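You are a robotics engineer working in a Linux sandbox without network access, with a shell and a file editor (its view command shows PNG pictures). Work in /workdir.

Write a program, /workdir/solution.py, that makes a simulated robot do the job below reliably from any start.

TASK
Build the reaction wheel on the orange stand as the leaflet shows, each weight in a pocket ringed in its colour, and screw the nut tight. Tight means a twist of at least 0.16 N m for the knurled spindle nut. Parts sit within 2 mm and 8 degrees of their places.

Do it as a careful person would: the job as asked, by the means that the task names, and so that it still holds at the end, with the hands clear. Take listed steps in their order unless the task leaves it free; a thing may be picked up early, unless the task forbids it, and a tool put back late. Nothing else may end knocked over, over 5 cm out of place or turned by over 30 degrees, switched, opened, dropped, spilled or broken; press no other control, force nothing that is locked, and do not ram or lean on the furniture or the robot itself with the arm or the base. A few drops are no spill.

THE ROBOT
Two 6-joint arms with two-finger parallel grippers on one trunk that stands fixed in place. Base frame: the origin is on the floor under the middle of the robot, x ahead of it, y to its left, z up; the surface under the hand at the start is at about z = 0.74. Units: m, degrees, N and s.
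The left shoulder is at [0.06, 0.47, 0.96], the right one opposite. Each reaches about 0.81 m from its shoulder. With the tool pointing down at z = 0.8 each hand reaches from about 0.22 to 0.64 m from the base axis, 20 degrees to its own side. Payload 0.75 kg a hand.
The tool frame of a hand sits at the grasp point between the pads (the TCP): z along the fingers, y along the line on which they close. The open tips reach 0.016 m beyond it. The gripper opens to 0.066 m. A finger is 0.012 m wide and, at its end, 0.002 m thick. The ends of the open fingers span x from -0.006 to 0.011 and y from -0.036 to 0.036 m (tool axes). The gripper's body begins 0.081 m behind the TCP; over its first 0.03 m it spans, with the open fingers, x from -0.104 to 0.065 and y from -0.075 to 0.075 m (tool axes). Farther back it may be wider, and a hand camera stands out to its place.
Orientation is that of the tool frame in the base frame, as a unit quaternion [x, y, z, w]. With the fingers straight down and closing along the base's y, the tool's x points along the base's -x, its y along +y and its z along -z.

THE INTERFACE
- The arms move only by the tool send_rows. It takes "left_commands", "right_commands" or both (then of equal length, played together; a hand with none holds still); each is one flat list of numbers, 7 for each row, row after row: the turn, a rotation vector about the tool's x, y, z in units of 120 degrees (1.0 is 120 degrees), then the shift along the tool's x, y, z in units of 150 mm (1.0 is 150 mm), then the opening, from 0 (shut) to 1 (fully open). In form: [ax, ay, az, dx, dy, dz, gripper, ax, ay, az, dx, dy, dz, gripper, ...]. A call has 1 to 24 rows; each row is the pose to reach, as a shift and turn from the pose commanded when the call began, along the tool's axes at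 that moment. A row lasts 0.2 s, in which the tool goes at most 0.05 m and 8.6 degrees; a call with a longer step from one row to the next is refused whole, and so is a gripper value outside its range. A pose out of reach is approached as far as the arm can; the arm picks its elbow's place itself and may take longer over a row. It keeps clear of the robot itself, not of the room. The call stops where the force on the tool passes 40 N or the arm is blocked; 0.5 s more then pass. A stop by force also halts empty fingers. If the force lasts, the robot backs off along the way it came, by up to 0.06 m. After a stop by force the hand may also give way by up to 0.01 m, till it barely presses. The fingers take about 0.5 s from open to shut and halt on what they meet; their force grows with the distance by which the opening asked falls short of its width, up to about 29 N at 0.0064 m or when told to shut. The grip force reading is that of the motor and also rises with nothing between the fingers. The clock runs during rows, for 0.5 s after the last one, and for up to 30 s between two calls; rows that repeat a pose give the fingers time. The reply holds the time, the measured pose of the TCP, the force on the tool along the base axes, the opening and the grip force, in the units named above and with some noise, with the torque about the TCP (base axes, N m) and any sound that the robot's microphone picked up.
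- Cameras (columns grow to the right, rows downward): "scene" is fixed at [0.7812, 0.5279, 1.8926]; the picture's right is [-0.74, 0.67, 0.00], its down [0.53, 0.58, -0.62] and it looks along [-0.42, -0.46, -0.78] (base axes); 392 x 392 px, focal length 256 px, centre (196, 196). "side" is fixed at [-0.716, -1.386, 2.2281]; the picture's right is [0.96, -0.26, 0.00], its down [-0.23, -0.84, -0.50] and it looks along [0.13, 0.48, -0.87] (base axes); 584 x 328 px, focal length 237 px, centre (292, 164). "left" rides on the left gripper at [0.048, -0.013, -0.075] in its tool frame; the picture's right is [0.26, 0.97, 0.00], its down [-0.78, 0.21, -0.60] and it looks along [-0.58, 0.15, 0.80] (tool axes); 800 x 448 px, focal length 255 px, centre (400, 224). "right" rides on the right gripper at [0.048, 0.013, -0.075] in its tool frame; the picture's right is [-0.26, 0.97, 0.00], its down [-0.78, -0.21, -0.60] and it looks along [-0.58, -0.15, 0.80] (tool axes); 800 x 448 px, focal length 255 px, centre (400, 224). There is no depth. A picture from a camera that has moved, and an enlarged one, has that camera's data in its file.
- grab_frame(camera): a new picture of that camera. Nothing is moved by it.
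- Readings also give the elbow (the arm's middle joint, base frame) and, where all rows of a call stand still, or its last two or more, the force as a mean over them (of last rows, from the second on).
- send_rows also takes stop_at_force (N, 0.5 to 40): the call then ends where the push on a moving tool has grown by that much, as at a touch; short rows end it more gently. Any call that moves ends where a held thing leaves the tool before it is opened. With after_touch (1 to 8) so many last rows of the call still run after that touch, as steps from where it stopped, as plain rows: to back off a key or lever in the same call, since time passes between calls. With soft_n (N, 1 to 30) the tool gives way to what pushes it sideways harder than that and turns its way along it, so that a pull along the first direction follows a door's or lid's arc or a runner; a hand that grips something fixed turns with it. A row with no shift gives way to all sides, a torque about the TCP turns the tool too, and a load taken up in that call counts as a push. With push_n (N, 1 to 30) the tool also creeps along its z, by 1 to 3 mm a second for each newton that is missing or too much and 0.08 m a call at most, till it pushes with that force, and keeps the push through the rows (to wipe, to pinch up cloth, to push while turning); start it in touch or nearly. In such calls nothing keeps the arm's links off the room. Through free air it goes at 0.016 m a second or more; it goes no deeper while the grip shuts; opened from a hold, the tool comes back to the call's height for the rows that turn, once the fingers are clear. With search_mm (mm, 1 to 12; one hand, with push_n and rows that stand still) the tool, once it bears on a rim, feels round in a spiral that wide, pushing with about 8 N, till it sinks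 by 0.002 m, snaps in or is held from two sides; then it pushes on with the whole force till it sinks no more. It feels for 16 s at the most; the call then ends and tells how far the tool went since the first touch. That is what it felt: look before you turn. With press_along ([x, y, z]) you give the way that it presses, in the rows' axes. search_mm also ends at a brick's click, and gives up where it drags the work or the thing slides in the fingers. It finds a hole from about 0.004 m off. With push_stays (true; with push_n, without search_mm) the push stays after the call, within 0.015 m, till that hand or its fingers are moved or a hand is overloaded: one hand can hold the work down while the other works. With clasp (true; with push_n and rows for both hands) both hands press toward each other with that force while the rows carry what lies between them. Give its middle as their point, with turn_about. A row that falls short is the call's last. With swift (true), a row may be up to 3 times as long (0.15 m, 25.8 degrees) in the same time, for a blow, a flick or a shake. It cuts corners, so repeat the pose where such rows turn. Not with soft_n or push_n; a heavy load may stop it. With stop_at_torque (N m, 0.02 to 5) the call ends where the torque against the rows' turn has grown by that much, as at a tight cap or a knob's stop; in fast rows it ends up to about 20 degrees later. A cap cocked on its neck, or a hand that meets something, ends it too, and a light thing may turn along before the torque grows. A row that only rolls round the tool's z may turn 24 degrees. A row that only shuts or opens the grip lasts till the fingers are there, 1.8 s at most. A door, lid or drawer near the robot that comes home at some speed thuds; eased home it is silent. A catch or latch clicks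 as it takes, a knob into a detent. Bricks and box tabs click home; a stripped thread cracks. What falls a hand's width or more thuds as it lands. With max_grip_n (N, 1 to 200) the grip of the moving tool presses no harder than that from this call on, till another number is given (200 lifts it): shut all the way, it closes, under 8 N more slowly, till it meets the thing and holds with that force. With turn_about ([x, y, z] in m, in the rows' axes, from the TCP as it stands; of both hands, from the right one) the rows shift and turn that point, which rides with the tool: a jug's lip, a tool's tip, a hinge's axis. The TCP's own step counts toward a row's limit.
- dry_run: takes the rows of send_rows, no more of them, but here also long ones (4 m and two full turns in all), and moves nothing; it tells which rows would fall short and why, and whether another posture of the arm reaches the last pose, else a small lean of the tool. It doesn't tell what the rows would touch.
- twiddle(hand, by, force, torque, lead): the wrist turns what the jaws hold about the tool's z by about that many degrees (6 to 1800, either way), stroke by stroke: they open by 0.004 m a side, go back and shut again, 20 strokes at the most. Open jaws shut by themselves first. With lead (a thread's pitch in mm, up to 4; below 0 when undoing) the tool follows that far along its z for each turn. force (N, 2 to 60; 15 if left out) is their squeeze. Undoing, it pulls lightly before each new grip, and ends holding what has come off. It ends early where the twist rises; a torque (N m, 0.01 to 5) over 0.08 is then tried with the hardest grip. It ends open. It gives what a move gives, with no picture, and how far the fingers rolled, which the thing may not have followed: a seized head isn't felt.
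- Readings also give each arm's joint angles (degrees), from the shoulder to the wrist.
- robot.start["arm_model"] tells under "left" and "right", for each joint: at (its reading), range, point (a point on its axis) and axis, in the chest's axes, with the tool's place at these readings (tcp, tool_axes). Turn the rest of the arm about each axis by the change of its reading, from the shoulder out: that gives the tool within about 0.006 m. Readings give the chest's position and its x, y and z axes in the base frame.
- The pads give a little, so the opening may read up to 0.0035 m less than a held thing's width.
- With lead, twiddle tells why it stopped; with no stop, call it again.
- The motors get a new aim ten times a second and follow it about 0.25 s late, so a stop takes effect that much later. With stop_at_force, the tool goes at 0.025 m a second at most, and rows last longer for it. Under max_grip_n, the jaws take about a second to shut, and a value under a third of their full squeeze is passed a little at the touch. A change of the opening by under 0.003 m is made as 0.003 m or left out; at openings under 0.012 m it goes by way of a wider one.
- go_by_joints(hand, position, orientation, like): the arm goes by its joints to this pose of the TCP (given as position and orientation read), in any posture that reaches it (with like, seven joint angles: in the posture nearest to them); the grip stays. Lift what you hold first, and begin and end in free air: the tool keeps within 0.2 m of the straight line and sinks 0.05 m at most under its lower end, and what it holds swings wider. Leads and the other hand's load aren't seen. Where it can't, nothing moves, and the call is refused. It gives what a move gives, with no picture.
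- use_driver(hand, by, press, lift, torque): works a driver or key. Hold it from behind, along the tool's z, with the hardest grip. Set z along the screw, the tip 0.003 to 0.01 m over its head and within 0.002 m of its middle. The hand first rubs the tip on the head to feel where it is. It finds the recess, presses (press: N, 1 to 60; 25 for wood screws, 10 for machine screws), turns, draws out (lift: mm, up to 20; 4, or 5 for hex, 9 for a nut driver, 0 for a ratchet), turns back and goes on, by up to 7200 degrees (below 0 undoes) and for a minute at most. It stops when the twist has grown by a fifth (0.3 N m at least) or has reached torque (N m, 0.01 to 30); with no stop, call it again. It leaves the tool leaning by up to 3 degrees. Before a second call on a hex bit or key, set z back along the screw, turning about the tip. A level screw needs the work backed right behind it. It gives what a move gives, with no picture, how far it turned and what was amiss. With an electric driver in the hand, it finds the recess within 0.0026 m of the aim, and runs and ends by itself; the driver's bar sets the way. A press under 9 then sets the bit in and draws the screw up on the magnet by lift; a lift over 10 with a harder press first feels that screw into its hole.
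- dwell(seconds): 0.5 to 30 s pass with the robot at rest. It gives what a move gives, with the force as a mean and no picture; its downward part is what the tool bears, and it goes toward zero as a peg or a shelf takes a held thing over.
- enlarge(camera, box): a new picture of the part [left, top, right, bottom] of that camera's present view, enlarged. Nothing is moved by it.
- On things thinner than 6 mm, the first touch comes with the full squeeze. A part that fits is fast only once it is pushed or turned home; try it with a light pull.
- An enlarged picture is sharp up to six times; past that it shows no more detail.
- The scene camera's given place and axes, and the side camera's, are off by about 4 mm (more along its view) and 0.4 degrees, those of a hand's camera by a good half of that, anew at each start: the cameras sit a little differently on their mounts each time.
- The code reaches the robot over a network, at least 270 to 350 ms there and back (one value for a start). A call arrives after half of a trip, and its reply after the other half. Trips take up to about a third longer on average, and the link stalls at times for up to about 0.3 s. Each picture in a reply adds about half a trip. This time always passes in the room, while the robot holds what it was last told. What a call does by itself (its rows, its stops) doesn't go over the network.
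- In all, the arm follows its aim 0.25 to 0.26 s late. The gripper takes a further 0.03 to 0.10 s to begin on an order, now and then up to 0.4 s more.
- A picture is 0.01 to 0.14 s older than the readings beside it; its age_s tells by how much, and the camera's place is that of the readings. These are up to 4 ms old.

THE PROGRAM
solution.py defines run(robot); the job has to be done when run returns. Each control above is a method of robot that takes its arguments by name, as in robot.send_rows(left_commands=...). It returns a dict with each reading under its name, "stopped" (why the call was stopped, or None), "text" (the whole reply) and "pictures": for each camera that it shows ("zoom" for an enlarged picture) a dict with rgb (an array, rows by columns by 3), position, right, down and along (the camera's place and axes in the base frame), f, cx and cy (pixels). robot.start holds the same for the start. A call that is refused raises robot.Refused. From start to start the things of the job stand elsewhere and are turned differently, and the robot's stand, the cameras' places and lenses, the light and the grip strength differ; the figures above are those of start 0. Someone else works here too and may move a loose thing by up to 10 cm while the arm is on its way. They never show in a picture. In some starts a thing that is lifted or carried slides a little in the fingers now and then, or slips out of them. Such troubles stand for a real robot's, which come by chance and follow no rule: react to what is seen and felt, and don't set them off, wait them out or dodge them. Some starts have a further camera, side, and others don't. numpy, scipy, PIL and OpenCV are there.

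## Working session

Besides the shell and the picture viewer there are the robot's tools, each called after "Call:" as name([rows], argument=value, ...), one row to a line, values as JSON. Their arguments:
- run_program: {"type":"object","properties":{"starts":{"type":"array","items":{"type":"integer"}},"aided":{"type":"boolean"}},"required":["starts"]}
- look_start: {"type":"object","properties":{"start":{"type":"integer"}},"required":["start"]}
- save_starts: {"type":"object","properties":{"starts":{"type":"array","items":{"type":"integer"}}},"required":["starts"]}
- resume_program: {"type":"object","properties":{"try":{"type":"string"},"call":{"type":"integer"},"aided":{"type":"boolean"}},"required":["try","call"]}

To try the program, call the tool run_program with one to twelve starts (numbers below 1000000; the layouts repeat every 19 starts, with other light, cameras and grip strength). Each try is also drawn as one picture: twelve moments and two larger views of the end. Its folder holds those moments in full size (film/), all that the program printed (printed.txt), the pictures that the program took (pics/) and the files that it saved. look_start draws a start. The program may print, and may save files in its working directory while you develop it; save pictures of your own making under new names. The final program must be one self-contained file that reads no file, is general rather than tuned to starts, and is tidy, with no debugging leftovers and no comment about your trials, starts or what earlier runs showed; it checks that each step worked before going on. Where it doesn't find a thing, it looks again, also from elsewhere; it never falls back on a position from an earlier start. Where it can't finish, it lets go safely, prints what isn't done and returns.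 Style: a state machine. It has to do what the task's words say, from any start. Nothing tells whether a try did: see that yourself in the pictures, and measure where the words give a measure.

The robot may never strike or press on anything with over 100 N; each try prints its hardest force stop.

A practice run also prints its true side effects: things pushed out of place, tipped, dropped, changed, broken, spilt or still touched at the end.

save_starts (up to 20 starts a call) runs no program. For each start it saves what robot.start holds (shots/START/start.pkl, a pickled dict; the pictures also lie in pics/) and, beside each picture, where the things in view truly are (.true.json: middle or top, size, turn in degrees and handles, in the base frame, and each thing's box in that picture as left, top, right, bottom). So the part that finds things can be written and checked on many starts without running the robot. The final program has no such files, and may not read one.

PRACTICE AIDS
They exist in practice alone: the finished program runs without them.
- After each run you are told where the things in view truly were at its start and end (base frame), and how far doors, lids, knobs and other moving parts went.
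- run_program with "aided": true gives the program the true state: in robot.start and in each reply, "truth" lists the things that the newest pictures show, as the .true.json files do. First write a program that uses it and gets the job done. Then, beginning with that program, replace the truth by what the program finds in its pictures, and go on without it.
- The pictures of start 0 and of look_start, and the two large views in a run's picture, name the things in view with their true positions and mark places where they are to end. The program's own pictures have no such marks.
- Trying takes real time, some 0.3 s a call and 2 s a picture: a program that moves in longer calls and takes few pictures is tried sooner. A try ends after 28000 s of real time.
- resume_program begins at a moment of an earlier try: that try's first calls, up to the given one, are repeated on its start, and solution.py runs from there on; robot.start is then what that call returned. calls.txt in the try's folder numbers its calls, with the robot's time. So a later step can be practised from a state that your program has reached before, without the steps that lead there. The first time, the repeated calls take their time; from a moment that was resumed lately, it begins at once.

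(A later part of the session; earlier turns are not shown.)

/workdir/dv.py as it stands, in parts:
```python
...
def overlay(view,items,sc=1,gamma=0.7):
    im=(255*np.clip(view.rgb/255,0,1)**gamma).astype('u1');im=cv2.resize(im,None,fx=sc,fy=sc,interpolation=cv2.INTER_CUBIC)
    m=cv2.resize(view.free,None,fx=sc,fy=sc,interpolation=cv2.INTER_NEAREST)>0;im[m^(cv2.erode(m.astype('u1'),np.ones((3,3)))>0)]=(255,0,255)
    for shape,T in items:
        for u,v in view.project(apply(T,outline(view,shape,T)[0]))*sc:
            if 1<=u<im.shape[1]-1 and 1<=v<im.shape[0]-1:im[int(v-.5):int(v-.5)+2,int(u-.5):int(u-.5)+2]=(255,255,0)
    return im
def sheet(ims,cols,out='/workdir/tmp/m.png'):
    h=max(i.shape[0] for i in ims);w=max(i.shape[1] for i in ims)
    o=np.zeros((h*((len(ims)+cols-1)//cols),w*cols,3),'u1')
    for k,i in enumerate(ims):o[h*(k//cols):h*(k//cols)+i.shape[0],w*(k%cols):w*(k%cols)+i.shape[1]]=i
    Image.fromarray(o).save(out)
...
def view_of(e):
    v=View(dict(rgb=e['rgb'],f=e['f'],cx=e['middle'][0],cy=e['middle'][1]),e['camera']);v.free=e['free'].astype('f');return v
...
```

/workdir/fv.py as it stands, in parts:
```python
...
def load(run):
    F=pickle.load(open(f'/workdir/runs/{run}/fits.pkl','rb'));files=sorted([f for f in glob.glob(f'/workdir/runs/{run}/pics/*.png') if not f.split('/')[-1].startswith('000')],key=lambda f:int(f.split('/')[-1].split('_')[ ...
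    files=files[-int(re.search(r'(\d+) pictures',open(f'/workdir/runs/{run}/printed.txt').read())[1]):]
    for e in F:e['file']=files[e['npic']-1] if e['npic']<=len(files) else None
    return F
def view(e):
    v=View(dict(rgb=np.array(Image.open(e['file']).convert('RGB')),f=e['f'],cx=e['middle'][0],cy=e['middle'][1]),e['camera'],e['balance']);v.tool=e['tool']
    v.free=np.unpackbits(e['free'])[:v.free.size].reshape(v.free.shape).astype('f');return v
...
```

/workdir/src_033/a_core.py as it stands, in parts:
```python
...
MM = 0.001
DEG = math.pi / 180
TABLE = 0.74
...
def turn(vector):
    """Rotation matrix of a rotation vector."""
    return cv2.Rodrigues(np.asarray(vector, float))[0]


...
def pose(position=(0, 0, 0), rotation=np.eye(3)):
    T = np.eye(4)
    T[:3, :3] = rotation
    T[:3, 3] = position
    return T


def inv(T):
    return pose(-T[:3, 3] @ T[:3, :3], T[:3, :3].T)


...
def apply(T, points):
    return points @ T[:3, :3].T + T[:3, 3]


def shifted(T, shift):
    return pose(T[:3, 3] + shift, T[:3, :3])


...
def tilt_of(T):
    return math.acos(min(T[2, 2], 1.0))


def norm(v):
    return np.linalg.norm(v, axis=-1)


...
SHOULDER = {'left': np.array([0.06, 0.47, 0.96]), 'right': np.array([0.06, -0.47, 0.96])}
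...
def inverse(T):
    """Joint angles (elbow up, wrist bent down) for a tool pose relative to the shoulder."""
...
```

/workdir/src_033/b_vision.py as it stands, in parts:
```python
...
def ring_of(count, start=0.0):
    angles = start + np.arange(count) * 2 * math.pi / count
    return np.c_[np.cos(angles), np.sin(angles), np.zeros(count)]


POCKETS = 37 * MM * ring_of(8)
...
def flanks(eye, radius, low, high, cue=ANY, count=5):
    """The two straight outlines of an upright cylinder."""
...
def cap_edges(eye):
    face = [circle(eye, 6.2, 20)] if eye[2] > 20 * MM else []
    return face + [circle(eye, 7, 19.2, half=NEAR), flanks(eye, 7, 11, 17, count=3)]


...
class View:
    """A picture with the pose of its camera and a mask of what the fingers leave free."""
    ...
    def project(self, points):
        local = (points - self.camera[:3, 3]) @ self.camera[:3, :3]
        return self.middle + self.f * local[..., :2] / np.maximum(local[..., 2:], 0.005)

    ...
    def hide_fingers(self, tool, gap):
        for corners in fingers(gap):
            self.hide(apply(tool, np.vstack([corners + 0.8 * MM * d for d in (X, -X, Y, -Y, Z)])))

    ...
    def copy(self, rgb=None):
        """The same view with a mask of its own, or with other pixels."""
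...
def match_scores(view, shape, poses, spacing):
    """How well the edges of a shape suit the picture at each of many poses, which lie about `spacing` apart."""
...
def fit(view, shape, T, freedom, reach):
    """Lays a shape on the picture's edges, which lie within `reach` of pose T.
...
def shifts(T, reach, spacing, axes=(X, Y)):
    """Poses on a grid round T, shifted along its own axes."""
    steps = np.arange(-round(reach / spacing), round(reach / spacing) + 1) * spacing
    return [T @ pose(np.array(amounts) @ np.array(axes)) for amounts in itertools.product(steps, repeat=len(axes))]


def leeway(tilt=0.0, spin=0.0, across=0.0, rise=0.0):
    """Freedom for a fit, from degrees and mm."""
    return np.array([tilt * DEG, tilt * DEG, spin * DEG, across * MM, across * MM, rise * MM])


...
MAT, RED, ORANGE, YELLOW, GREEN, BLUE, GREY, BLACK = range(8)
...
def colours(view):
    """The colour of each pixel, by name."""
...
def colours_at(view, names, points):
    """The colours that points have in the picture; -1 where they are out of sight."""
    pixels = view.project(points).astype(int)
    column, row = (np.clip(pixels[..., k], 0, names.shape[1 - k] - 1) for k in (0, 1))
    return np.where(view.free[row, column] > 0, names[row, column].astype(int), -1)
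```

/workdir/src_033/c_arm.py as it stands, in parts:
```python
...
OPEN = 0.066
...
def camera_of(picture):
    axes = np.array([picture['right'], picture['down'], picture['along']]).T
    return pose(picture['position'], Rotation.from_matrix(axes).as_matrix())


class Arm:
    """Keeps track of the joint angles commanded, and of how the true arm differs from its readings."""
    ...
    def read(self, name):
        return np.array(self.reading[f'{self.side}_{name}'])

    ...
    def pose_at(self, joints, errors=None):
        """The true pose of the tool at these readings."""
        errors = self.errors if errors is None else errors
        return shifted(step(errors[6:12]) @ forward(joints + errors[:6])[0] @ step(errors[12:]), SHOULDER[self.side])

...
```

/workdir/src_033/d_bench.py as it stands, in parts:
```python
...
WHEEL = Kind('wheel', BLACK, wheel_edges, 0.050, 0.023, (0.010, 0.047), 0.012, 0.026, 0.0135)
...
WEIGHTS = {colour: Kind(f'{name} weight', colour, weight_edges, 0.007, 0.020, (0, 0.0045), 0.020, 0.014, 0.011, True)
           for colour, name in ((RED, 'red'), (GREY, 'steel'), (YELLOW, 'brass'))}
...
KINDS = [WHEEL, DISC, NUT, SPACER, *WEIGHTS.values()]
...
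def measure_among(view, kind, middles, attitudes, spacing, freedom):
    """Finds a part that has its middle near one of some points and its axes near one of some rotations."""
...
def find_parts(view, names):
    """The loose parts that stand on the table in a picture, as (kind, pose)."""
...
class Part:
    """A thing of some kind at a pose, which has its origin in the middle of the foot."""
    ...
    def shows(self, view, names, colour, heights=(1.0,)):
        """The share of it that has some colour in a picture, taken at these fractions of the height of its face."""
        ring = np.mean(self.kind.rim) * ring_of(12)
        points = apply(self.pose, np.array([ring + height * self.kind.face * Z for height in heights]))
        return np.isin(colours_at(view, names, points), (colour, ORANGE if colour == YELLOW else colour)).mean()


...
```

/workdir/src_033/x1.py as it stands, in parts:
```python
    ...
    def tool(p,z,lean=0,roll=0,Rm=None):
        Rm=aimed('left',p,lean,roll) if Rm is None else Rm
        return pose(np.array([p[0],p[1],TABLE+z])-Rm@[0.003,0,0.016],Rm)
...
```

View /workdir/tmp/m.png

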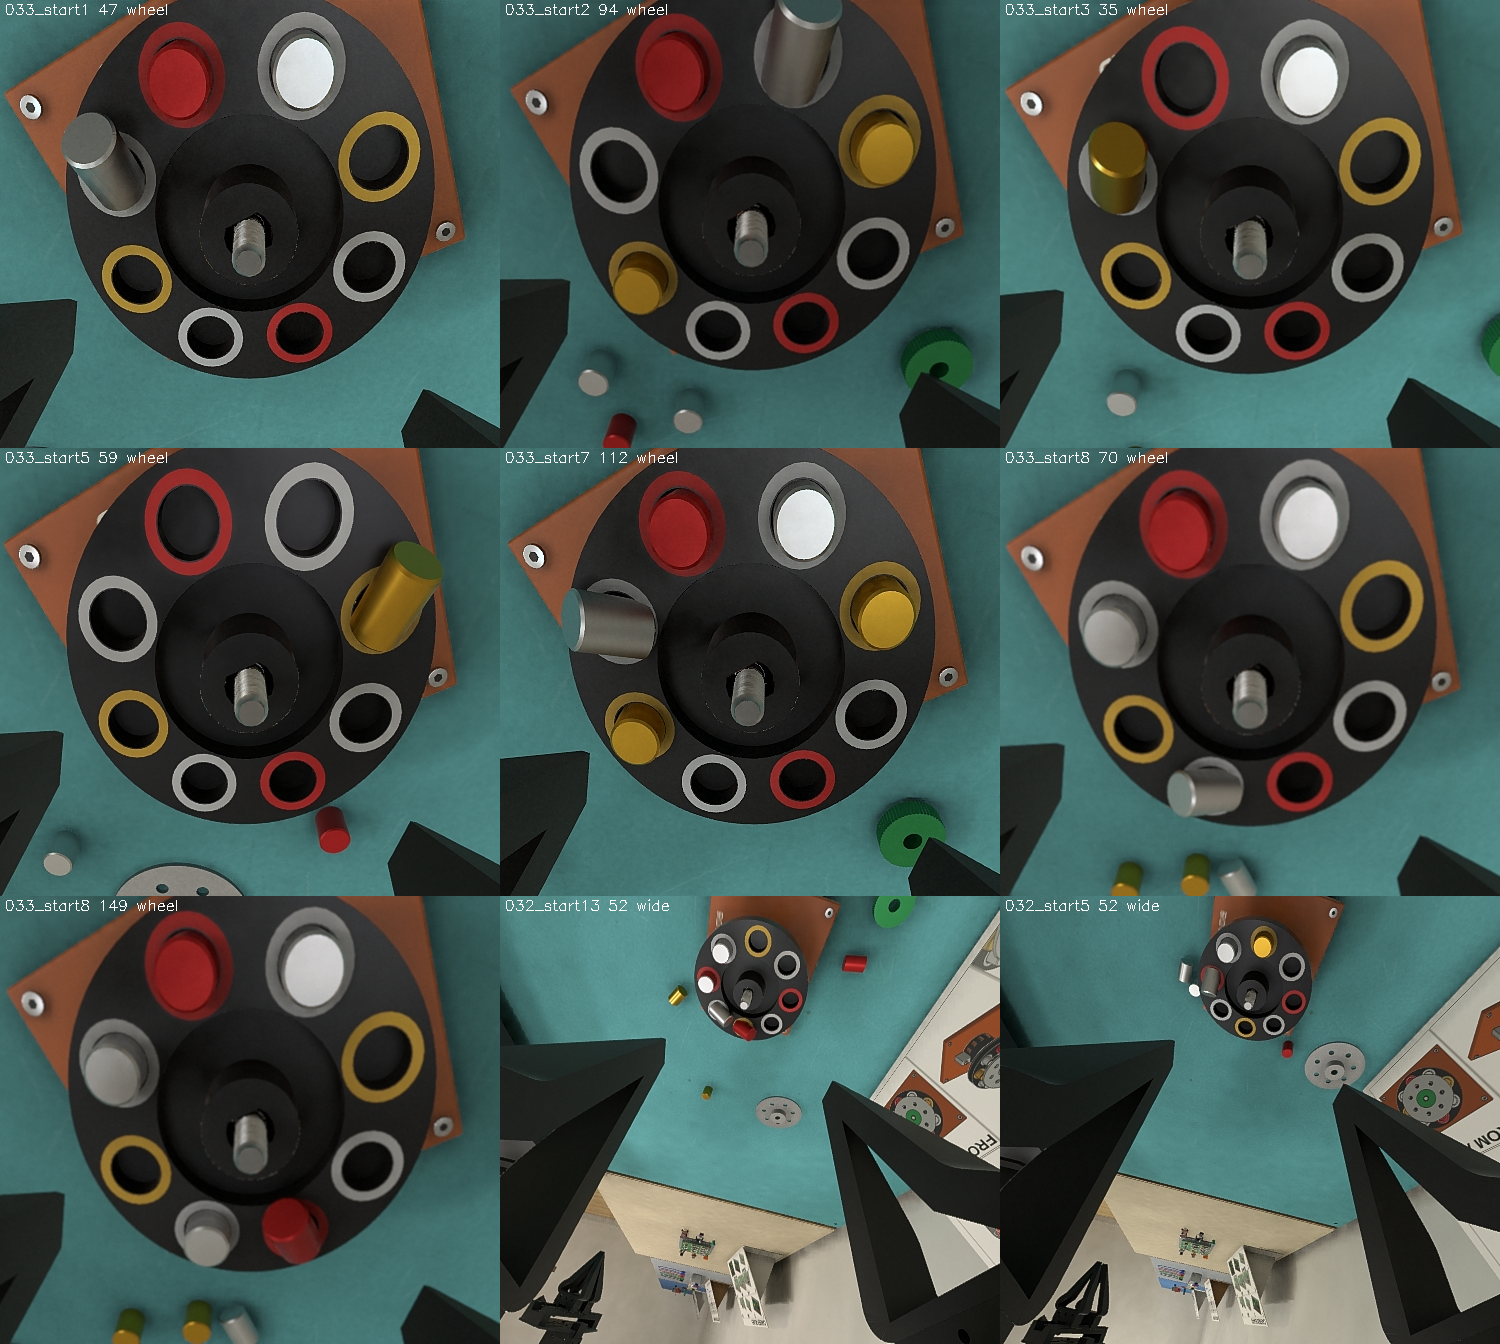

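```bash
cd /workdir; cat > tt11.py <<'E'
__name__='x';exec(open('/workdir/fv.py').read())
import time
def stub_edges(eye):
    return cap_edges(eye)+[flanks(eye,7,6,16,count=6)]
def measure_wedged(view,kind,mouth):
    grid=shifts(pose(mouth+4*MM*Z),3*MM,1.5*MM)
    attitudes=[turn(Z*heading*DEG)@turn(Y*tilt*DEG) for tilt in (30,45,60) for heading in range(0,360,15)]
    return measure_among(view,kind._replace(shape=stub_edges),np.array(grid)[:,:3,3],attitudes,1.5*MM,leeway(10,0,2,2))
C=[('033_start1',47),('033_start2',94),('033_start3',35),('033_start5',59),('033_start7',112),('033_start8',70),('033_start8',149),('033_start1',99),('033_start1',107),('033_start2',129),('033_start3',122),('033_start7',144)]
ims=[]
for r,i in C:
    e=load(r)[i];v=view(e);names=colours(v);W=e['world']
    mouths=apply(e['pose'],POCKETS+WHEEL.face*Z)
    dark=[(colours_at(v,names,m+np.vstack([r*MM*ring_of(12) for r in (2,5)]))==BLACK).mean() for m in mouths]
    for t in e['truth']:
        if 'weight' in t['name'] and t['centre'][2]>.805 and 35<t['tilt']<145:
            c=apply(inv(W),np.array(t['centre']));k=norm((mouths-c)[:,:2]).argmin()
            if norm((mouths[k]-c)[:2])>.008:continue
            kind=WEIGHTS[{'s':GREY,'a':RED,'b':YELLOW}[t['name'][0]]];t0=time.time()
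            v.free[:]=1
            s=measure_wedged(v,kind,mouths[k]);p=Part(kind,s.pose)
            print(r,i,np.round(dark,1),k,'q %.2f seen %.2f'%(s.quality,s.seen),'tilt',t['tilt'],round(tilt_of(s.pose)/DEG),(p.middle-c)/MM,'%.1fs'%(time.time()-t0),round(p.shows(v,names,kind.colour,(.6,.8,1)),2))
            u=v.project(mouths[k]).astype(int)
            im=overlay(v,[(stub_edges,s.pose)]);im=np.pad(im,((110,110),(110,110),(0,0)))[u[1]:u[1]+220,u[0]:u[0]+220];ims.append(cv2.resize(im,None,fx=1.3,fy=1.3))
sheet(ims,4)
E
python3 tt11.py
```

```text
033_start1 47 [1.  0.  0.  0.4 1.  1.  1.  1. ] 3 q 0.55 seen 1.00 tilt 47 70 [ 6.13 -1.96  0.26] 0.3s 0.39
033_start2 94 [0. 0. 0. 1. 0. 1. 1. 1.] 1 q 0.69 seen 0.65 tilt 53 55 [-0.81 -1.7   4.84] 0.3s 0.53
033_start3 35 [1. 0. 1. 0. 1. 1. 1. 1.] 3 q 0.88 seen 1.00 tilt 134 45 [-0.76  0.44  0.98] 0.3s 1.0
033_start5 59 [0. 1. 1. 1. 1. 1. 1. 1.] 0 q 0.88 seen 1.00 tilt 67 67 [-0.95  0.36  1.8 ] 0.3s 1.0
033_start7 112 [0.  0.  0.  0.2 0.  1.  1.  1. ] 3 q 0.98 seen 1.00 tilt 55 55 [0.06 0.78 1.05] 0.3s 0.67
033_start8 70 [1.  0.  0.  0.  1.  0.4 1.  1. ] 5 q 0.88 seen 1.00 tilt 51 51 [-0.42  0.44  1.3 ] 0.3s 1.0
033_start8 149 [1. 0. 0. 0. 1. 0. 0. 1.] 6 q 0.73 seen 1.00 tilt 56 63 [0.28 0.48 1.25] 0.3s 0.75
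033_start1 99 [0.  0.  0.  0.5 0.  0.  0.6 1. ] 3 q 0.92 seen 1.00 tilt 56 54 [-1.45  0.95  1.61] 0.3s 1.0
033_start1 107 [0.  0.  0.  0.  0.  0.2 0.4 0. ] 3 q 0.68 seen 1.00 tilt 64 67 [ 5.57 -3.01 -1.19] 0.3s 0.78
033_start2 129 [0.  0.  0.  0.1 0.  0.  1.  0. ] 1 q 0.75 seen 1.00 tilt 51 43 [-0.28  0.69 -0.83] 0.3s 1.0
033_start3 122 [1.  0.  0.  0.  0.  0.  0.6 1. ] 3 q 0.89 seen 1.00 tilt 124 56 [-0.55  0.4   2.79] 0.3s 1.0
033_start7 144 [0.  0.  0.  0.5 0.  0.  0.  1. ] 3 q 0.63 seen 1.00 tilt 48 42 [-0.26 -0.18 -0.65] 0.3s 0.89
```

View /workdir/tmp/m.png

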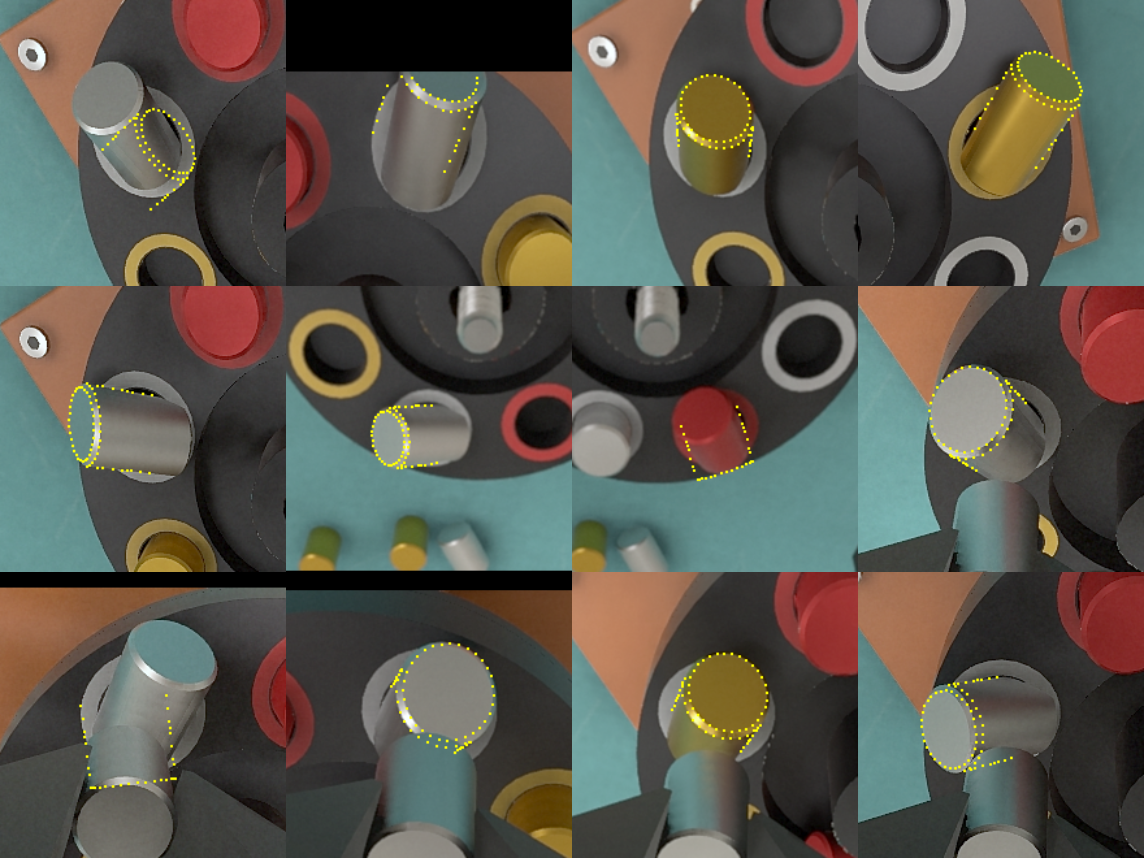

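```bash
cd /workdir; cat > tt12.py <<'E'
__name__='x';exec(open('/workdir/fv.py').read())
import time
D=[]
for d in sorted(glob.glob('/workdir/runs/03[23]_start*')):
    r=d.split('/')[-1];F=load(r);got=set()
    for i,e in enumerate(F):
        if e['tag']!='wheel' or not e['truth'] or i+1>=len(F) or F[i+1]['tag']!='check' or e['quality']<.55:continue
        mouths=apply(e['pose'],POCKETS+WHEEL.face*Z);W=e['world']
        for t in e['truth']:
            if 'weight' in t['name'] and .805<t['centre'][2]<.813 and 25<t['tilt']<155:
                c=apply(inv(W),np.array(t['centre']));k=norm((mouths-c)[:,:2]).argmin()
                if norm((mouths[k]-c)[:2])>.007:continue
                key=(t['name'],t['tilt'],k)
                if key in got:continue
                got.add(key);v=view(e);v.free[2:-2,2:-2]=1;v.hide_fingers(e['tool'],OPEN)
                D.append((r,i,v,WEIGHTS[{'s':GREY,'a':RED,'b':YELLOW}[t['name'][0]]].name,mouths[k],c,min(t['tilt'],180-t['tilt']),t))
print(len(D));print(D[0][-1])
pickle.dump([(r,i,dict(rgb=v.rgb.astype('f2'),f=v.f,middle=v.middle,camera=v.camera,free=v.free>0),*rest) for r,i,v,*rest in D],open('tmp/wedged.pkl','wb'))
for d in D:print(d[0],d[1],d[3],(d[5]-d[4])/MM,d[6])
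E
python3 tt12.py
```

```text
10
{'name': 'steel rim weight', 'centre': [0.463, 0.083, 0.811], 'size': [0.014, 0.014, 0.02], 'yaw': -42.0, 'tilt': 47, 'foot_top_z': [0.797, 0.824]}
033_start1 47 steel weight [-3.04 -0.32  3.56] 47
033_start2 94 steel weight [-2.37  0.48  3.03] 53
033_start3 35 brass weight [-0.95  1.38  3.09] 46
033_start5 59 brass weight [-2.1   2.23  3.94] 67
033_start7 112 steel weight [-1.04 -1.91  2.89] 55
033_start7 132 steel weight [-0.56 -1.15  2.83] 54
033_start8 70 steel weight [-1.1  -1.75  3.31] 51
033_start8 149 red weight [-1.9  -0.62  3.29] 56
033_start8 210 red weight [-2.1  -0.53  3.4 ] 54
033_start8 222 red weight [-2.13 -0.47  3.33] 53
```

```bash
cd /workdir; cat > tt13.py <<'E'
__name__='x';exec(open('/workdir/fv.py').read())
import time
D=pickle.load(open('tmp/wedged.pkl','rb'));K={k.name:k for k in KINDS}
def stub_edges(eye):
    return cap_edges(eye)+[flanks(eye,7,6,16,count=6)]
def among(view,shape,kind,middles,attitudes,spacing,freedom,w,n):
    guide,options=view.copy(view.rgb*(1-.75*w)+np.float32(60*w)*(colours(view)==kind.colour)[...,None]),[]
    for axes in attitudes:
        poses=np.tile(pose(rotation=axes),(len(middles),1,1));poses[:,:3,3]=middles-kind.height/2*axes[:,2]
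        s=match_scores(guide,shape,poses,spacing);options.append((s.max(),poses[s.argmax()]))
    S=[]
    for _,T in sorted(options,key=lambda o:-o[0])[:n]:
        r=fit(view,shape,T,freedom,1.5*spacing);S.append(fit(view,shape,r.pose,freedom,MM))
    return max(S,key=lambda e:e.quality*min(e.seen,.8))
ims=[]
for shape,w,n,sp in ((stub_edges,0,10,1.5),(weight_edges,0,10,1.5),(weight_edges,1,10,1.5),(weight_edges,0,20,1.0),(weight_edges,1,30,1.5)):
  out=[]
  for r,i,e,kn,mouth,c,tilt,t in D:
    v=view_of(dict(e,rgb=e['rgb'].astype('f')));kind=K[kn]
    grid=np.array(shifts(pose(mouth+3.3*MM*Z),3*MM,sp*MM))[:,:3,3]
    att=[turn(Z*h*DEG)@turn(Y*t*DEG) for t in (35,50,65) for h in range(0,360,10)]
    s=among(v,shape,kind,grid,att,sp*MM,leeway(10,0,2,2),w,n);p=Part(kind,s.pose)
    out.append('%.2f/%+d/%.0f/%d'%(s.quality,tilt_of(s.pose)/DEG-tilt,norm(p.middle-c)/MM,math.atan2(s.pose[1,2],s.pose[0,2])/DEG))
    if n==30 or n==20:
        u=v.project(mouth).astype(int)
        im=overlay(v,[(shape,s.pose)]);im=np.pad(im,((110,110),(110,110),(0,0)))[u[1]:u[1]+220,u[0]:u[0]+220];ims.append(im)
  print(shape.__name__,w,n,sp,*out)
sheet(ims,5)
E
python3 tt13.py
```

```text
stub_edges 0 10 1.5 0.94/+0/2/168 0.96/+0/1/143 0.89/+0/1/134 0.86/+0/2/136 0.98/+0/1/-134 1.00/+0/1/-134 0.88/+0/2/-135 0.73/+7/2/-4 0.73/+8/5/-6 0.67/+28/2/11
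weight_edges 0 10 1.5 0.93/+0/3/169 0.98/+2/1/143 0.88/+0/2/134 0.91/+0/2/136 0.96/+0/2/-134 0.96/+0/2/-134 0.85/+0/6/-131 0.57/+5/2/-7 0.60/+7/2/-6 0.57/+9/3/-5
weight_edges 1 10 1.5 0.96/+0/2/169 0.98/+2/1/143 0.88/+0/2/134 0.89/+0/2/136 0.96/+0/2/-134 0.96/+0/2/-134 0.85/+0/6/-131 0.57/+5/2/-7 0.57/+8/1/-6 0.57/+9/4/-5
weight_edges 0 20 1.0 0.93/+0/3/169 0.98/+2/1/143 0.88/+0/2/134 0.91/+0/2/136 0.96/+0/2/-134 0.95/+0/2/-134 0.85/+0/6/-131 0.77/+0/4/179 0.78/+0/4/176 0.71/+0/4/177
weight_edges 1 30 1.5 0.96/+0/2/169 0.98/+2/1/143 0.88/+0/2/134 0.91/+0/2/136 0.99/+0/2/-134 0.96/+0/2/-134 0.85/+0/6/-131 0.76/+0/4/179 0.60/+7/2/-6 0.60/+8/5/-5
```

View /workdir/tmp/m.png

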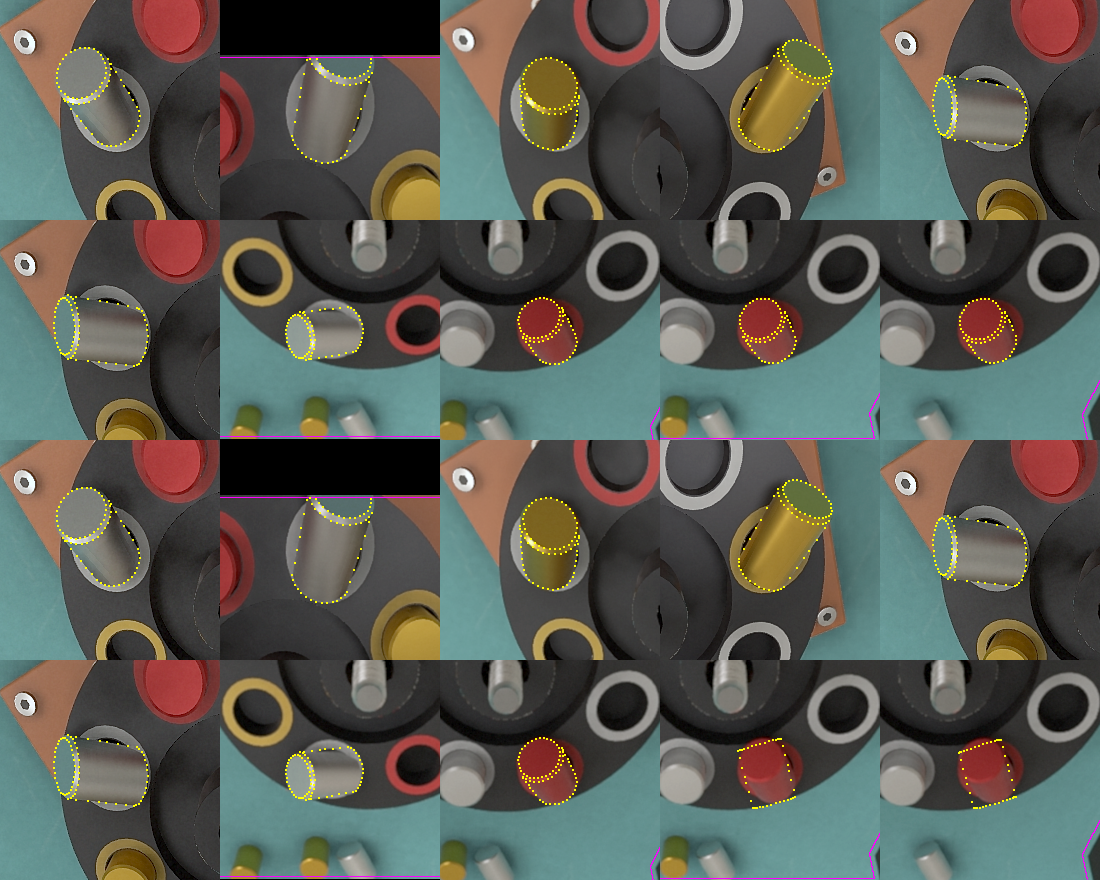

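```bash
cd /workdir; grep -n "bench.*(.steel., 6[5-9]" runs/033_start*/log.txt | cut -c1-260 | awk -F: '!s[$1]++' ; grep -n "def scan\|dev.scan" src/*.py
```

```text
runs/033_start3/log.txt:226:  bench [('steel', 650, 28), ('red w', 378, -116), ('steel', 415, -126), ('red w', 453, -33), ('clamp', 621, -93), ('nut', 607, 191), ('steel', 558, 17), ('brass', 603, -6), ('brass', 469, 78)]
runs/033_start6/log.txt:69:  bench [('steel', 441, -94), ('red w', 473, 17), ('steel', 664, 29), ('clamp', 584, -100), ('red w', 509, -149), ('brass', 482, -45), ('wheel', 581, 352), ('nut', 572, 200), ('steel', 387, -98), ('steel', 399, 53), ('steel', 435, 5)
runs/033_start7/log.txt:437:  bench [('clamp', 609, -89), ('red w', 555, -170), ('steel', 500, -103), ('steel', 545, -43), ('nut', 606, 138), ('steel', 672, 115)]
src/f_job.py:126:    def scan(self, arm):
src/z_dev.py:63:    def scan(s,view):s.keep('scan',view,STAND,Fit(np.eye(4),0,0,0))
```

```bash
cd /workdir; ls runs/033_start6/pics | head -60 | tr '\n' ' '; cat > tt14.py <<'E'
__name__='x';exec(open('/workdir/fv.py').read())
import json
ims=[]
for run,lo,hi in (('033_start6',0,100),('033_start3',60,260),('033_start7',300,700)):
    F=load(run);bal=F[-1]['balance'];S=pickle.load(open(f'runs/{run}/snaps.pkl','rb'));A=S[max(S)][1]['arms']
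    for f in sorted(glob.glob(f'runs/{run}/pics/*.png')):
        n,cam=f.split('/')[-1][:-4].split('_')[:2]
        if cam not in('left','right') or int(n)==0:continue
        j=json.load(open(f[:-4]+'.json'))
        print(j.keys());break
    break
E
python3 tt14.py
```

```text
000_left.json 000_left.png 000_right.json 000_right.png 000_scene.json 000_scene.png 000_side.json 000_side.png 005_zoom.json 005_zoom.png 006_zoom.json 006_zoom.png 008_zoom.json 008_zoom.png 011_zoom.json 011_zoom.png 013_zoom.json 013_zoom.png 016_zoom.json 016_zoom.png 020_zoom.json 020_zoom.png 024_zoom.json 024_zoom.png 026_zoom.json 026_zoom.png 032_zoom.json 032_zoom.png 033_zoom.json 033_zoom.png 035_zoom.json 035_zoom.png 038_zoom.json 038_zoom.png 040_zoom.json 040_zoom.png 043_zoom.json 043_zoom.png 047_zoom.json 047_zoom.png 051_zoom.json 051_zoom.png 053_zoom.json 053_zoom.png 056_right.json 056_right.png 058_right.json 058_right.png 061_right.json 061_right.png 063_right.json 063_right.png 069_left.json 069_left.png 071_left.json 071_left.png 074_left.json 074_left.png 076_left.json 076_left.png dict_keys(['position', 'right', 'down', 'along', 'f', 'cx', 'cy', 'age_s'])
```

```bash
cd /workdir; cat > wide.py <<'E'
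__name__='x';exec(open('/workdir/fv.py').read())
import json
def wides(run):
    S=pickle.load(open(f'/workdir/runs/{run}/snaps.pkl','rb'));d=S[max(S)][1];A=d['arms']
    W=pose([0.49203,0.11,TABLE])@inv(d['stand'])
    for f in sorted(glob.glob(f'/workdir/runs/{run}/pics/*.png'),key=lambda f:int(f.split('/')[-1].split('_')[0])):
        n,cam=f.split('/')[-1][:-4].split('_')[:2]
        if cam not in('left','right') or int(n)==0:continue
        p=json.load(open(f[:-4]+'.json'));p['rgb']=np.array(Image.open(f).convert('RGB'));a=Arm.__new__(Arm);a.side=cam;a.errors=A[cam]['errors']
        q=inverse(shifted(camera_of(p)@inv(A[cam]['given_mount']),-SHOULDER[cam]));tool=a.pose_at(q)
        v=View(p,tool@A[cam]['mount'],A[cam]['balance']);v.tool=tool;v.hide_fingers(tool,OPEN);v.W=W
        yield int(n),cam,v
E
cat > tt14.py <<'E'
exec(open('/workdir/wide.py').read())
ims=[]
for run in ('033_start6','033_start3','033_start7'):
    for n,cam,v in wides(run):
        names=colours(v)
        for kind,T in find_parts(v,names):
            p=apply(v.W,T[:3,3])
            if p[0]>.64:
                s=fit(v,kind.shape,T,leeway(0,0,5,0),MM);u=v.project(T[:3,3]+.01*Z).astype(int)
                print(run,n,cam,kind.name,p/MM,'q %.2f'%s.quality,'dist %.2f'%norm(T[:3,3]-v.camera[:3,3]))
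                im=overlay(v,[(kind.shape,T)],sc=4);im=np.pad(im,((160,160),(160,160),(0,0)))[4*u[1]:4*u[1]+320,4*u[0]:4*u[0]+320];ims.append(im)
sheet(ims[:12],4)
E
time python3 tt14.py
```

```text
Traceback (most recent call last):
  File "/workdir/tt14.py", line 12, in <module>
    sheet(ims[:12],4)
    ~~~~~^^^^^^^^^^^^
  File "<string>", line 15, in sheet
ValueError: max() iterable argument is empty

real	2m33.811s
user	2m23.032s
sys	0m3.544s
```

View /workdir/tmp/m.png

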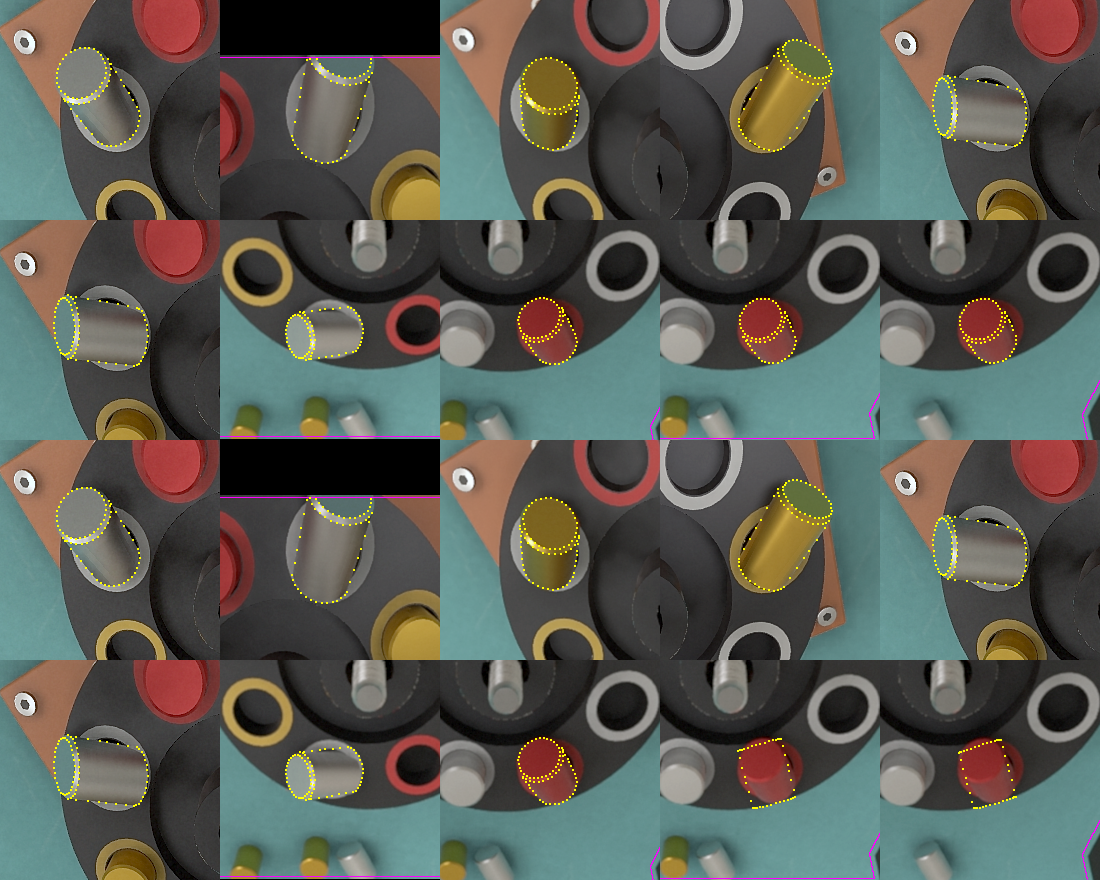

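```bash
cd /workdir; sed -n 58,69p runs/033_start6/log.txt | cut -c1-200; echo; sed -n 216,226p runs/033_start3/log.txt | cut -c1-200; echo;  sed -n 425,437p runs/033_start7/log.txt | cut -c1-200
```

```text
    115 m  -0.3   0.5 z  55.1 (-39.9) lvl  48.4 load -0.2 sink  1.2 g 0.0 sw 0.0 trim [ 0.4 -0.3] rot [-0.3  0.2 -0.1]
    116 m  -0.3   0.5 z  52.6 (-42.4) lvl  45.5 load  1.6 sink  2.9 g 0.3 sw 0.0 trim [ 0.3 -0.3] rot [-0.1  0.2 -0. ]
    117 m  -0.6   0.3 z  48.7 (-46.3) lvl  43.8 load  1.0 sink  1.7 g 0.3 sw 0.0 trim [ 0.1 -0.6] rot [-0.2  0.3 -0. ]
    118 m  -0.3   0.2 z  48.3 (-46.7) lvl  41.7 load  0.3 sink  2.1 g 0.3 sw 0.0 trim [ 0.1 -1.1] rot [-0.2  0.3 -0. ]
    119 m  -0.1   0.1 z  45.9 (-49.1) lvl  39.1 load  1.5 sink  2.6 g 0.3 sw 0.0 trim [ 0.1 -1.1] rot [-0.2  0.3 -0.1]
    120 m  -0.1  -0.0 z  44.4 (-50.6) lvl  37.4 load  3.7 sink  1.8 g 0.3 sw 0.0 trim [ 0.1 -1.1] rot [-0.2  0.2 -0.1]
== CHECK call 122 t199
  #19 check spacer q 0.89 seen 1.00 off [0.4 0.2 0.4] [-1.6 -3.1 -0. ]
== CHOOSE call 124 t201
== SEARCH call 124 t201
  #20 stray wheel q 0.23 seen 0.26 off [-50.4 -29.8  76.1] [  87.1   59.7 -108.8]
  bench [('steel', 441, -94), ('red w', 473, 17), ('steel', 664, 29), ('clamp', 584, -100), ('red w', 509, -149), ('brass', 482, -45), ('wheel', 581, 352), ('nut', 572, 200), ('steel', 387, -98), ('st

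  #63 stray brass weight q 0.55 seen 0.88 off [ 4.4 41.4 57.5] [-27.4  23.9  87.9]
  #64 stray brass weight q 0.57 seen 1.00 off [-32.1 -21.8  53.1] [  44.8   22.6 -120.5]
  #65 stray brass weight q 0.73 seen 1.00 off [ 22.2  17.4 -24.9] [152.7  25.3 -87.9]
  #66 stray brass weight q 0.58 seen 1.00 off [-16.4   6.3  58.7] [-10.3   1.4 120.1]
  #67 stray brass weight q 0.66 seen 1.00 off [-0.7 -2.2 42.7] [-26.9 -30.5  -1.8]
  #68 stray brass weight q 0.67 seen 1.00 off [ 16.9  15.  -32.3] [131.   29.6 -94. ]
  #69 stray brass weight q 0.54 seen 1.00 off [-21.6 -29.8  62.2] [  36.9   12.1 -145.5]
  #70 stray brass weight q 0.56 seen 1.00 off [-19.6  -7.2  45.5] [  18.8   -0.1 -120.3]
  #71 stray brass weight q 0.59 seen 1.00 off [-12.3 -35.2  50.2] [ 27.7  25.6 -87.5]
  #72 stray brass weight q 0.99 seen 0.88 off [  2.3 -39.7  35.2] [-54.6  19.7 120.7]
  bench [('steel', 650, 28), ('red w', 378, -116), ('steel', 415, -126), ('red w', 453, -33), ('clamp', 621, -93), ('nut', 607, 191), ('steel', 558, 17), ('brass', 603, -6), ('brass', 469, 78)]

== CHECK call 539 t761
  #112 wheel wheel q 0.88 seen 0.73 off [-0.4 -0.1  0.1] [ 0.  0. -0.]
  #113 check steel weight q 0.35 seen 1.00 off [0.2 0.1 0.8] [0.9 1.4 0. ]
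  #114 check steel weight q 0.35 seen 1.00 off [0.2 0.1 0.8] [0.9 1.4 0. ]
  #115 check steel weight q 0.19 seen 1.00 off [ 0.2  0.  -0.7] [ 0.4 -0.7 -0. ]
  #116 check steel weight q 0.19 seen 1.00 off [ 0.2  0.  -0.7] [ 0.4 -0.7 -0. ]
  #117 check steel weight q 0.27 seen 1.00 off [-0.3  0.2 -2. ] [ 0.1 -0.3  0. ]
  #118 check steel weight q 0.27 seen 1.00 off [-0.3  0.2 -2. ] [ 0.1 -0.3  0. ]
  #119 check steel weight q 0.19 seen 1.00 off [-0.  -0.1 -0.2] [-0.7  1.1 -0. ]
  #120 check steel weight q 0.19 seen 1.00 off [-0.  -0.1 -0.2] [-0.7  1.1 -0. ]
SETBACK 541 the steel weight is not in its place
== SEARCH call 541 t762
  bench [('clamp', 609, -89), ('red w', 555, -170), ('steel', 500, -103), ('steel', 545, -43), ('nut', 606, 138), ('steel', 672, 115)]
```

```bash
cd /workdir; cat > tt15.py <<'E'
exec(open('/workdir/wide.py').read())
ims=[]
for run in ('033_start6','033_start3','033_start7'):
    S=pickle.load(open(f'runs/{run}/snaps.pkl','rb'));prev=0
    for c in sorted(S):
        name,d=S[c];W=pose([0.49203,0.11,TABLE])@inv(d['stand'])
        ph=[T for k,T in d['loose'] if 'steel' in k and apply(W,T[:3,3])[0]>.64]
        if ph:print(run,prev,S[prev][0],c,name,apply(W,ph[0][:3,3]),tilt_of(ph[0]));break
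        prev=c
    for n,cam,v in wides(run):
        if prev<n<=c:
            im=overlay(v,[(weight_edges,ph[0])]);cv2.putText(im,f'{run} {n}',(4,14),0,0.5,(255,255,255),1);ims.append(im)
sheet(ims[-6:],2)
E
python3 tt15.py
```

```text
033_start6 124 SEARCH 132 APPROACH [0.66 0.03 0.74] 0.0
033_start3 265 SEARCH 311 APPROACH [0.65 0.03 0.74] 0.0
033_start7 541 SEARCH 542 APPROACH [0.67 0.11 0.74] 0.0
```

View /workdir/tmp/m.png

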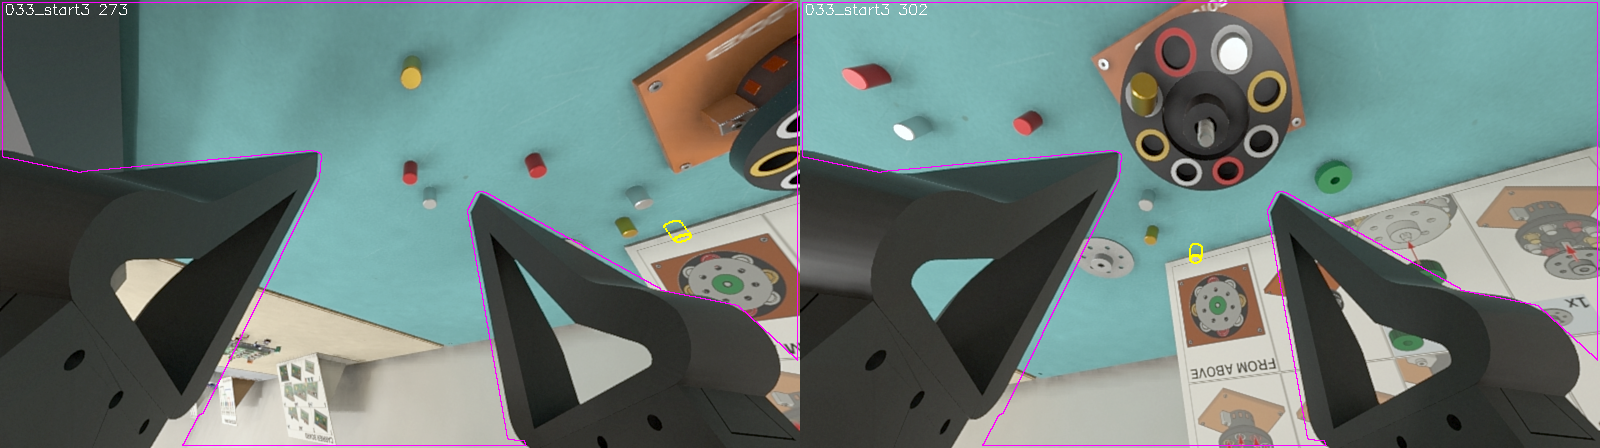

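```bash
cd /workdir; grep -n "bench" runs/033_start6/log.txt | head -2 | cut -c1-330; sed -n 226,275p runs/033_start3/log.txt | grep -v "^    [0-9]" | cut -c1-200; cat ed.py
```

```text
6:  bench [('steel', 386, -96), ('steel', 441, -93), ('brass', 413, -53), ('steel', 398, 54), ('steel', 434, 6), ('brass', 482, -46), ('nut', 572, 200), ('space', 353, 202), ('wheel', 579, 353), ('red w', 471, 16), ('clamp', 584, -100), ('red w', 509, -149)]
69:  bench [('steel', 441, -94), ('red w', 473, 17), ('steel', 664, 29), ('clamp', 584, -100), ('red w', 509, -149), ('brass', 482, -45), ('wheel', 581, 352), ('nut', 572, 200), ('steel', 387, -98), ('steel', 399, 53), ('steel', 435, 5), ('brass', 414, -55)]
  bench [('steel', 650, 28), ('red w', 378, -116), ('steel', 415, -126), ('red w', 453, -33), ('clamp', 621, -93), ('nut', 607, 191), ('steel', 558, 17), ('brass', 603, -6), ('brass', 469, 78)]
== CHOOSE call 311 t463
  plan left red weight [452.6 -33.1 740. ] cost 3.2 lean 20 joints [-54.7  59.3  51.    8.8  50.  -24.4] None
== APPROACH call 311 t463
== GRASP call 315 t481
  #73 grasp red weight q 0.94 seen 1.00 off [-1.   1.7  1.7] [ 0. -0. -0.]
  #74 held red weight q 0.96 seen 0.66 foot [ 6.5 -0.  25.8] change [-0.2 -0.   0.4] [ 0.3 -0.1 -0.1] gap 0.0126 32.7
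== MOUNT call 328 t497
  #75 held red weight q 0.94 seen 0.66 foot [ 6.7 -0.1 25.3] change [ 0.2 -0.  -0.4] [-0.1 -0.   0. ] gap 0.0126 33.3
  #76 wheel wheel q 0.95 seen 0.47 off [-0.4 -0.2  0.9] [ 0.  -0.  -0.1]
  #77 in red weight q 0.90 seen 0.58 off [ 0.4 -0.3 -0.3] [-0.4 -0.2  0. ]
== CHECK call 350 t525
  #78 wheel wheel q 0.90 seen 0.94 off [ 0.6  0.3 -0.9] [-0.1  0.  -0.8]
  #79 check red weight q 0.83 seen 1.00 off [ 0.1 -0.6  1.5] [-3.  -0.4  0. ]
== CHOOSE call 352 t527
  plan left red weight [ 377.9 -115.8  740. ] cost 3.2 lean 25 joints [-61.8  61.5  47.8  -0.8  44.    2.8] None
== APPROACH call 352 t527
== GRASP call 354 t530
  #80 grasp red weight q 0.97 seen 1.00 off [-1.1  0.7  1.5] [ 0. -0. -0.]
  #81 held red weight q 1.00 seen 0.70 foot [ 8.7 -0.1 26.5] change [-0.9 -0.1 -0.1] [ 0.3 -0.4 -0.1] gap 0.0126 32.5
== MOUNT call 366 t546
  !! SABOTAGE red weight [427.5 -46.1 846.2]
SETBACK 368 a part slipped out of the fingers
def sub(path,*pairs):
    path='/workdir/src/'+path+'.py';s=open(path).read()
    for a,b in pairs:
        assert a in s,(path,a)
        s=s.replace(a,b)
    open(path,'w').write(s)
def between(path,a,b,new):
    path='/workdir/src/'+path+'.py';s=open(path).read();i=s.index(a);j=s.index(b,i+1) if b else len(s)
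    open(path,'w').write(s[:i]+new+s[j:])
```

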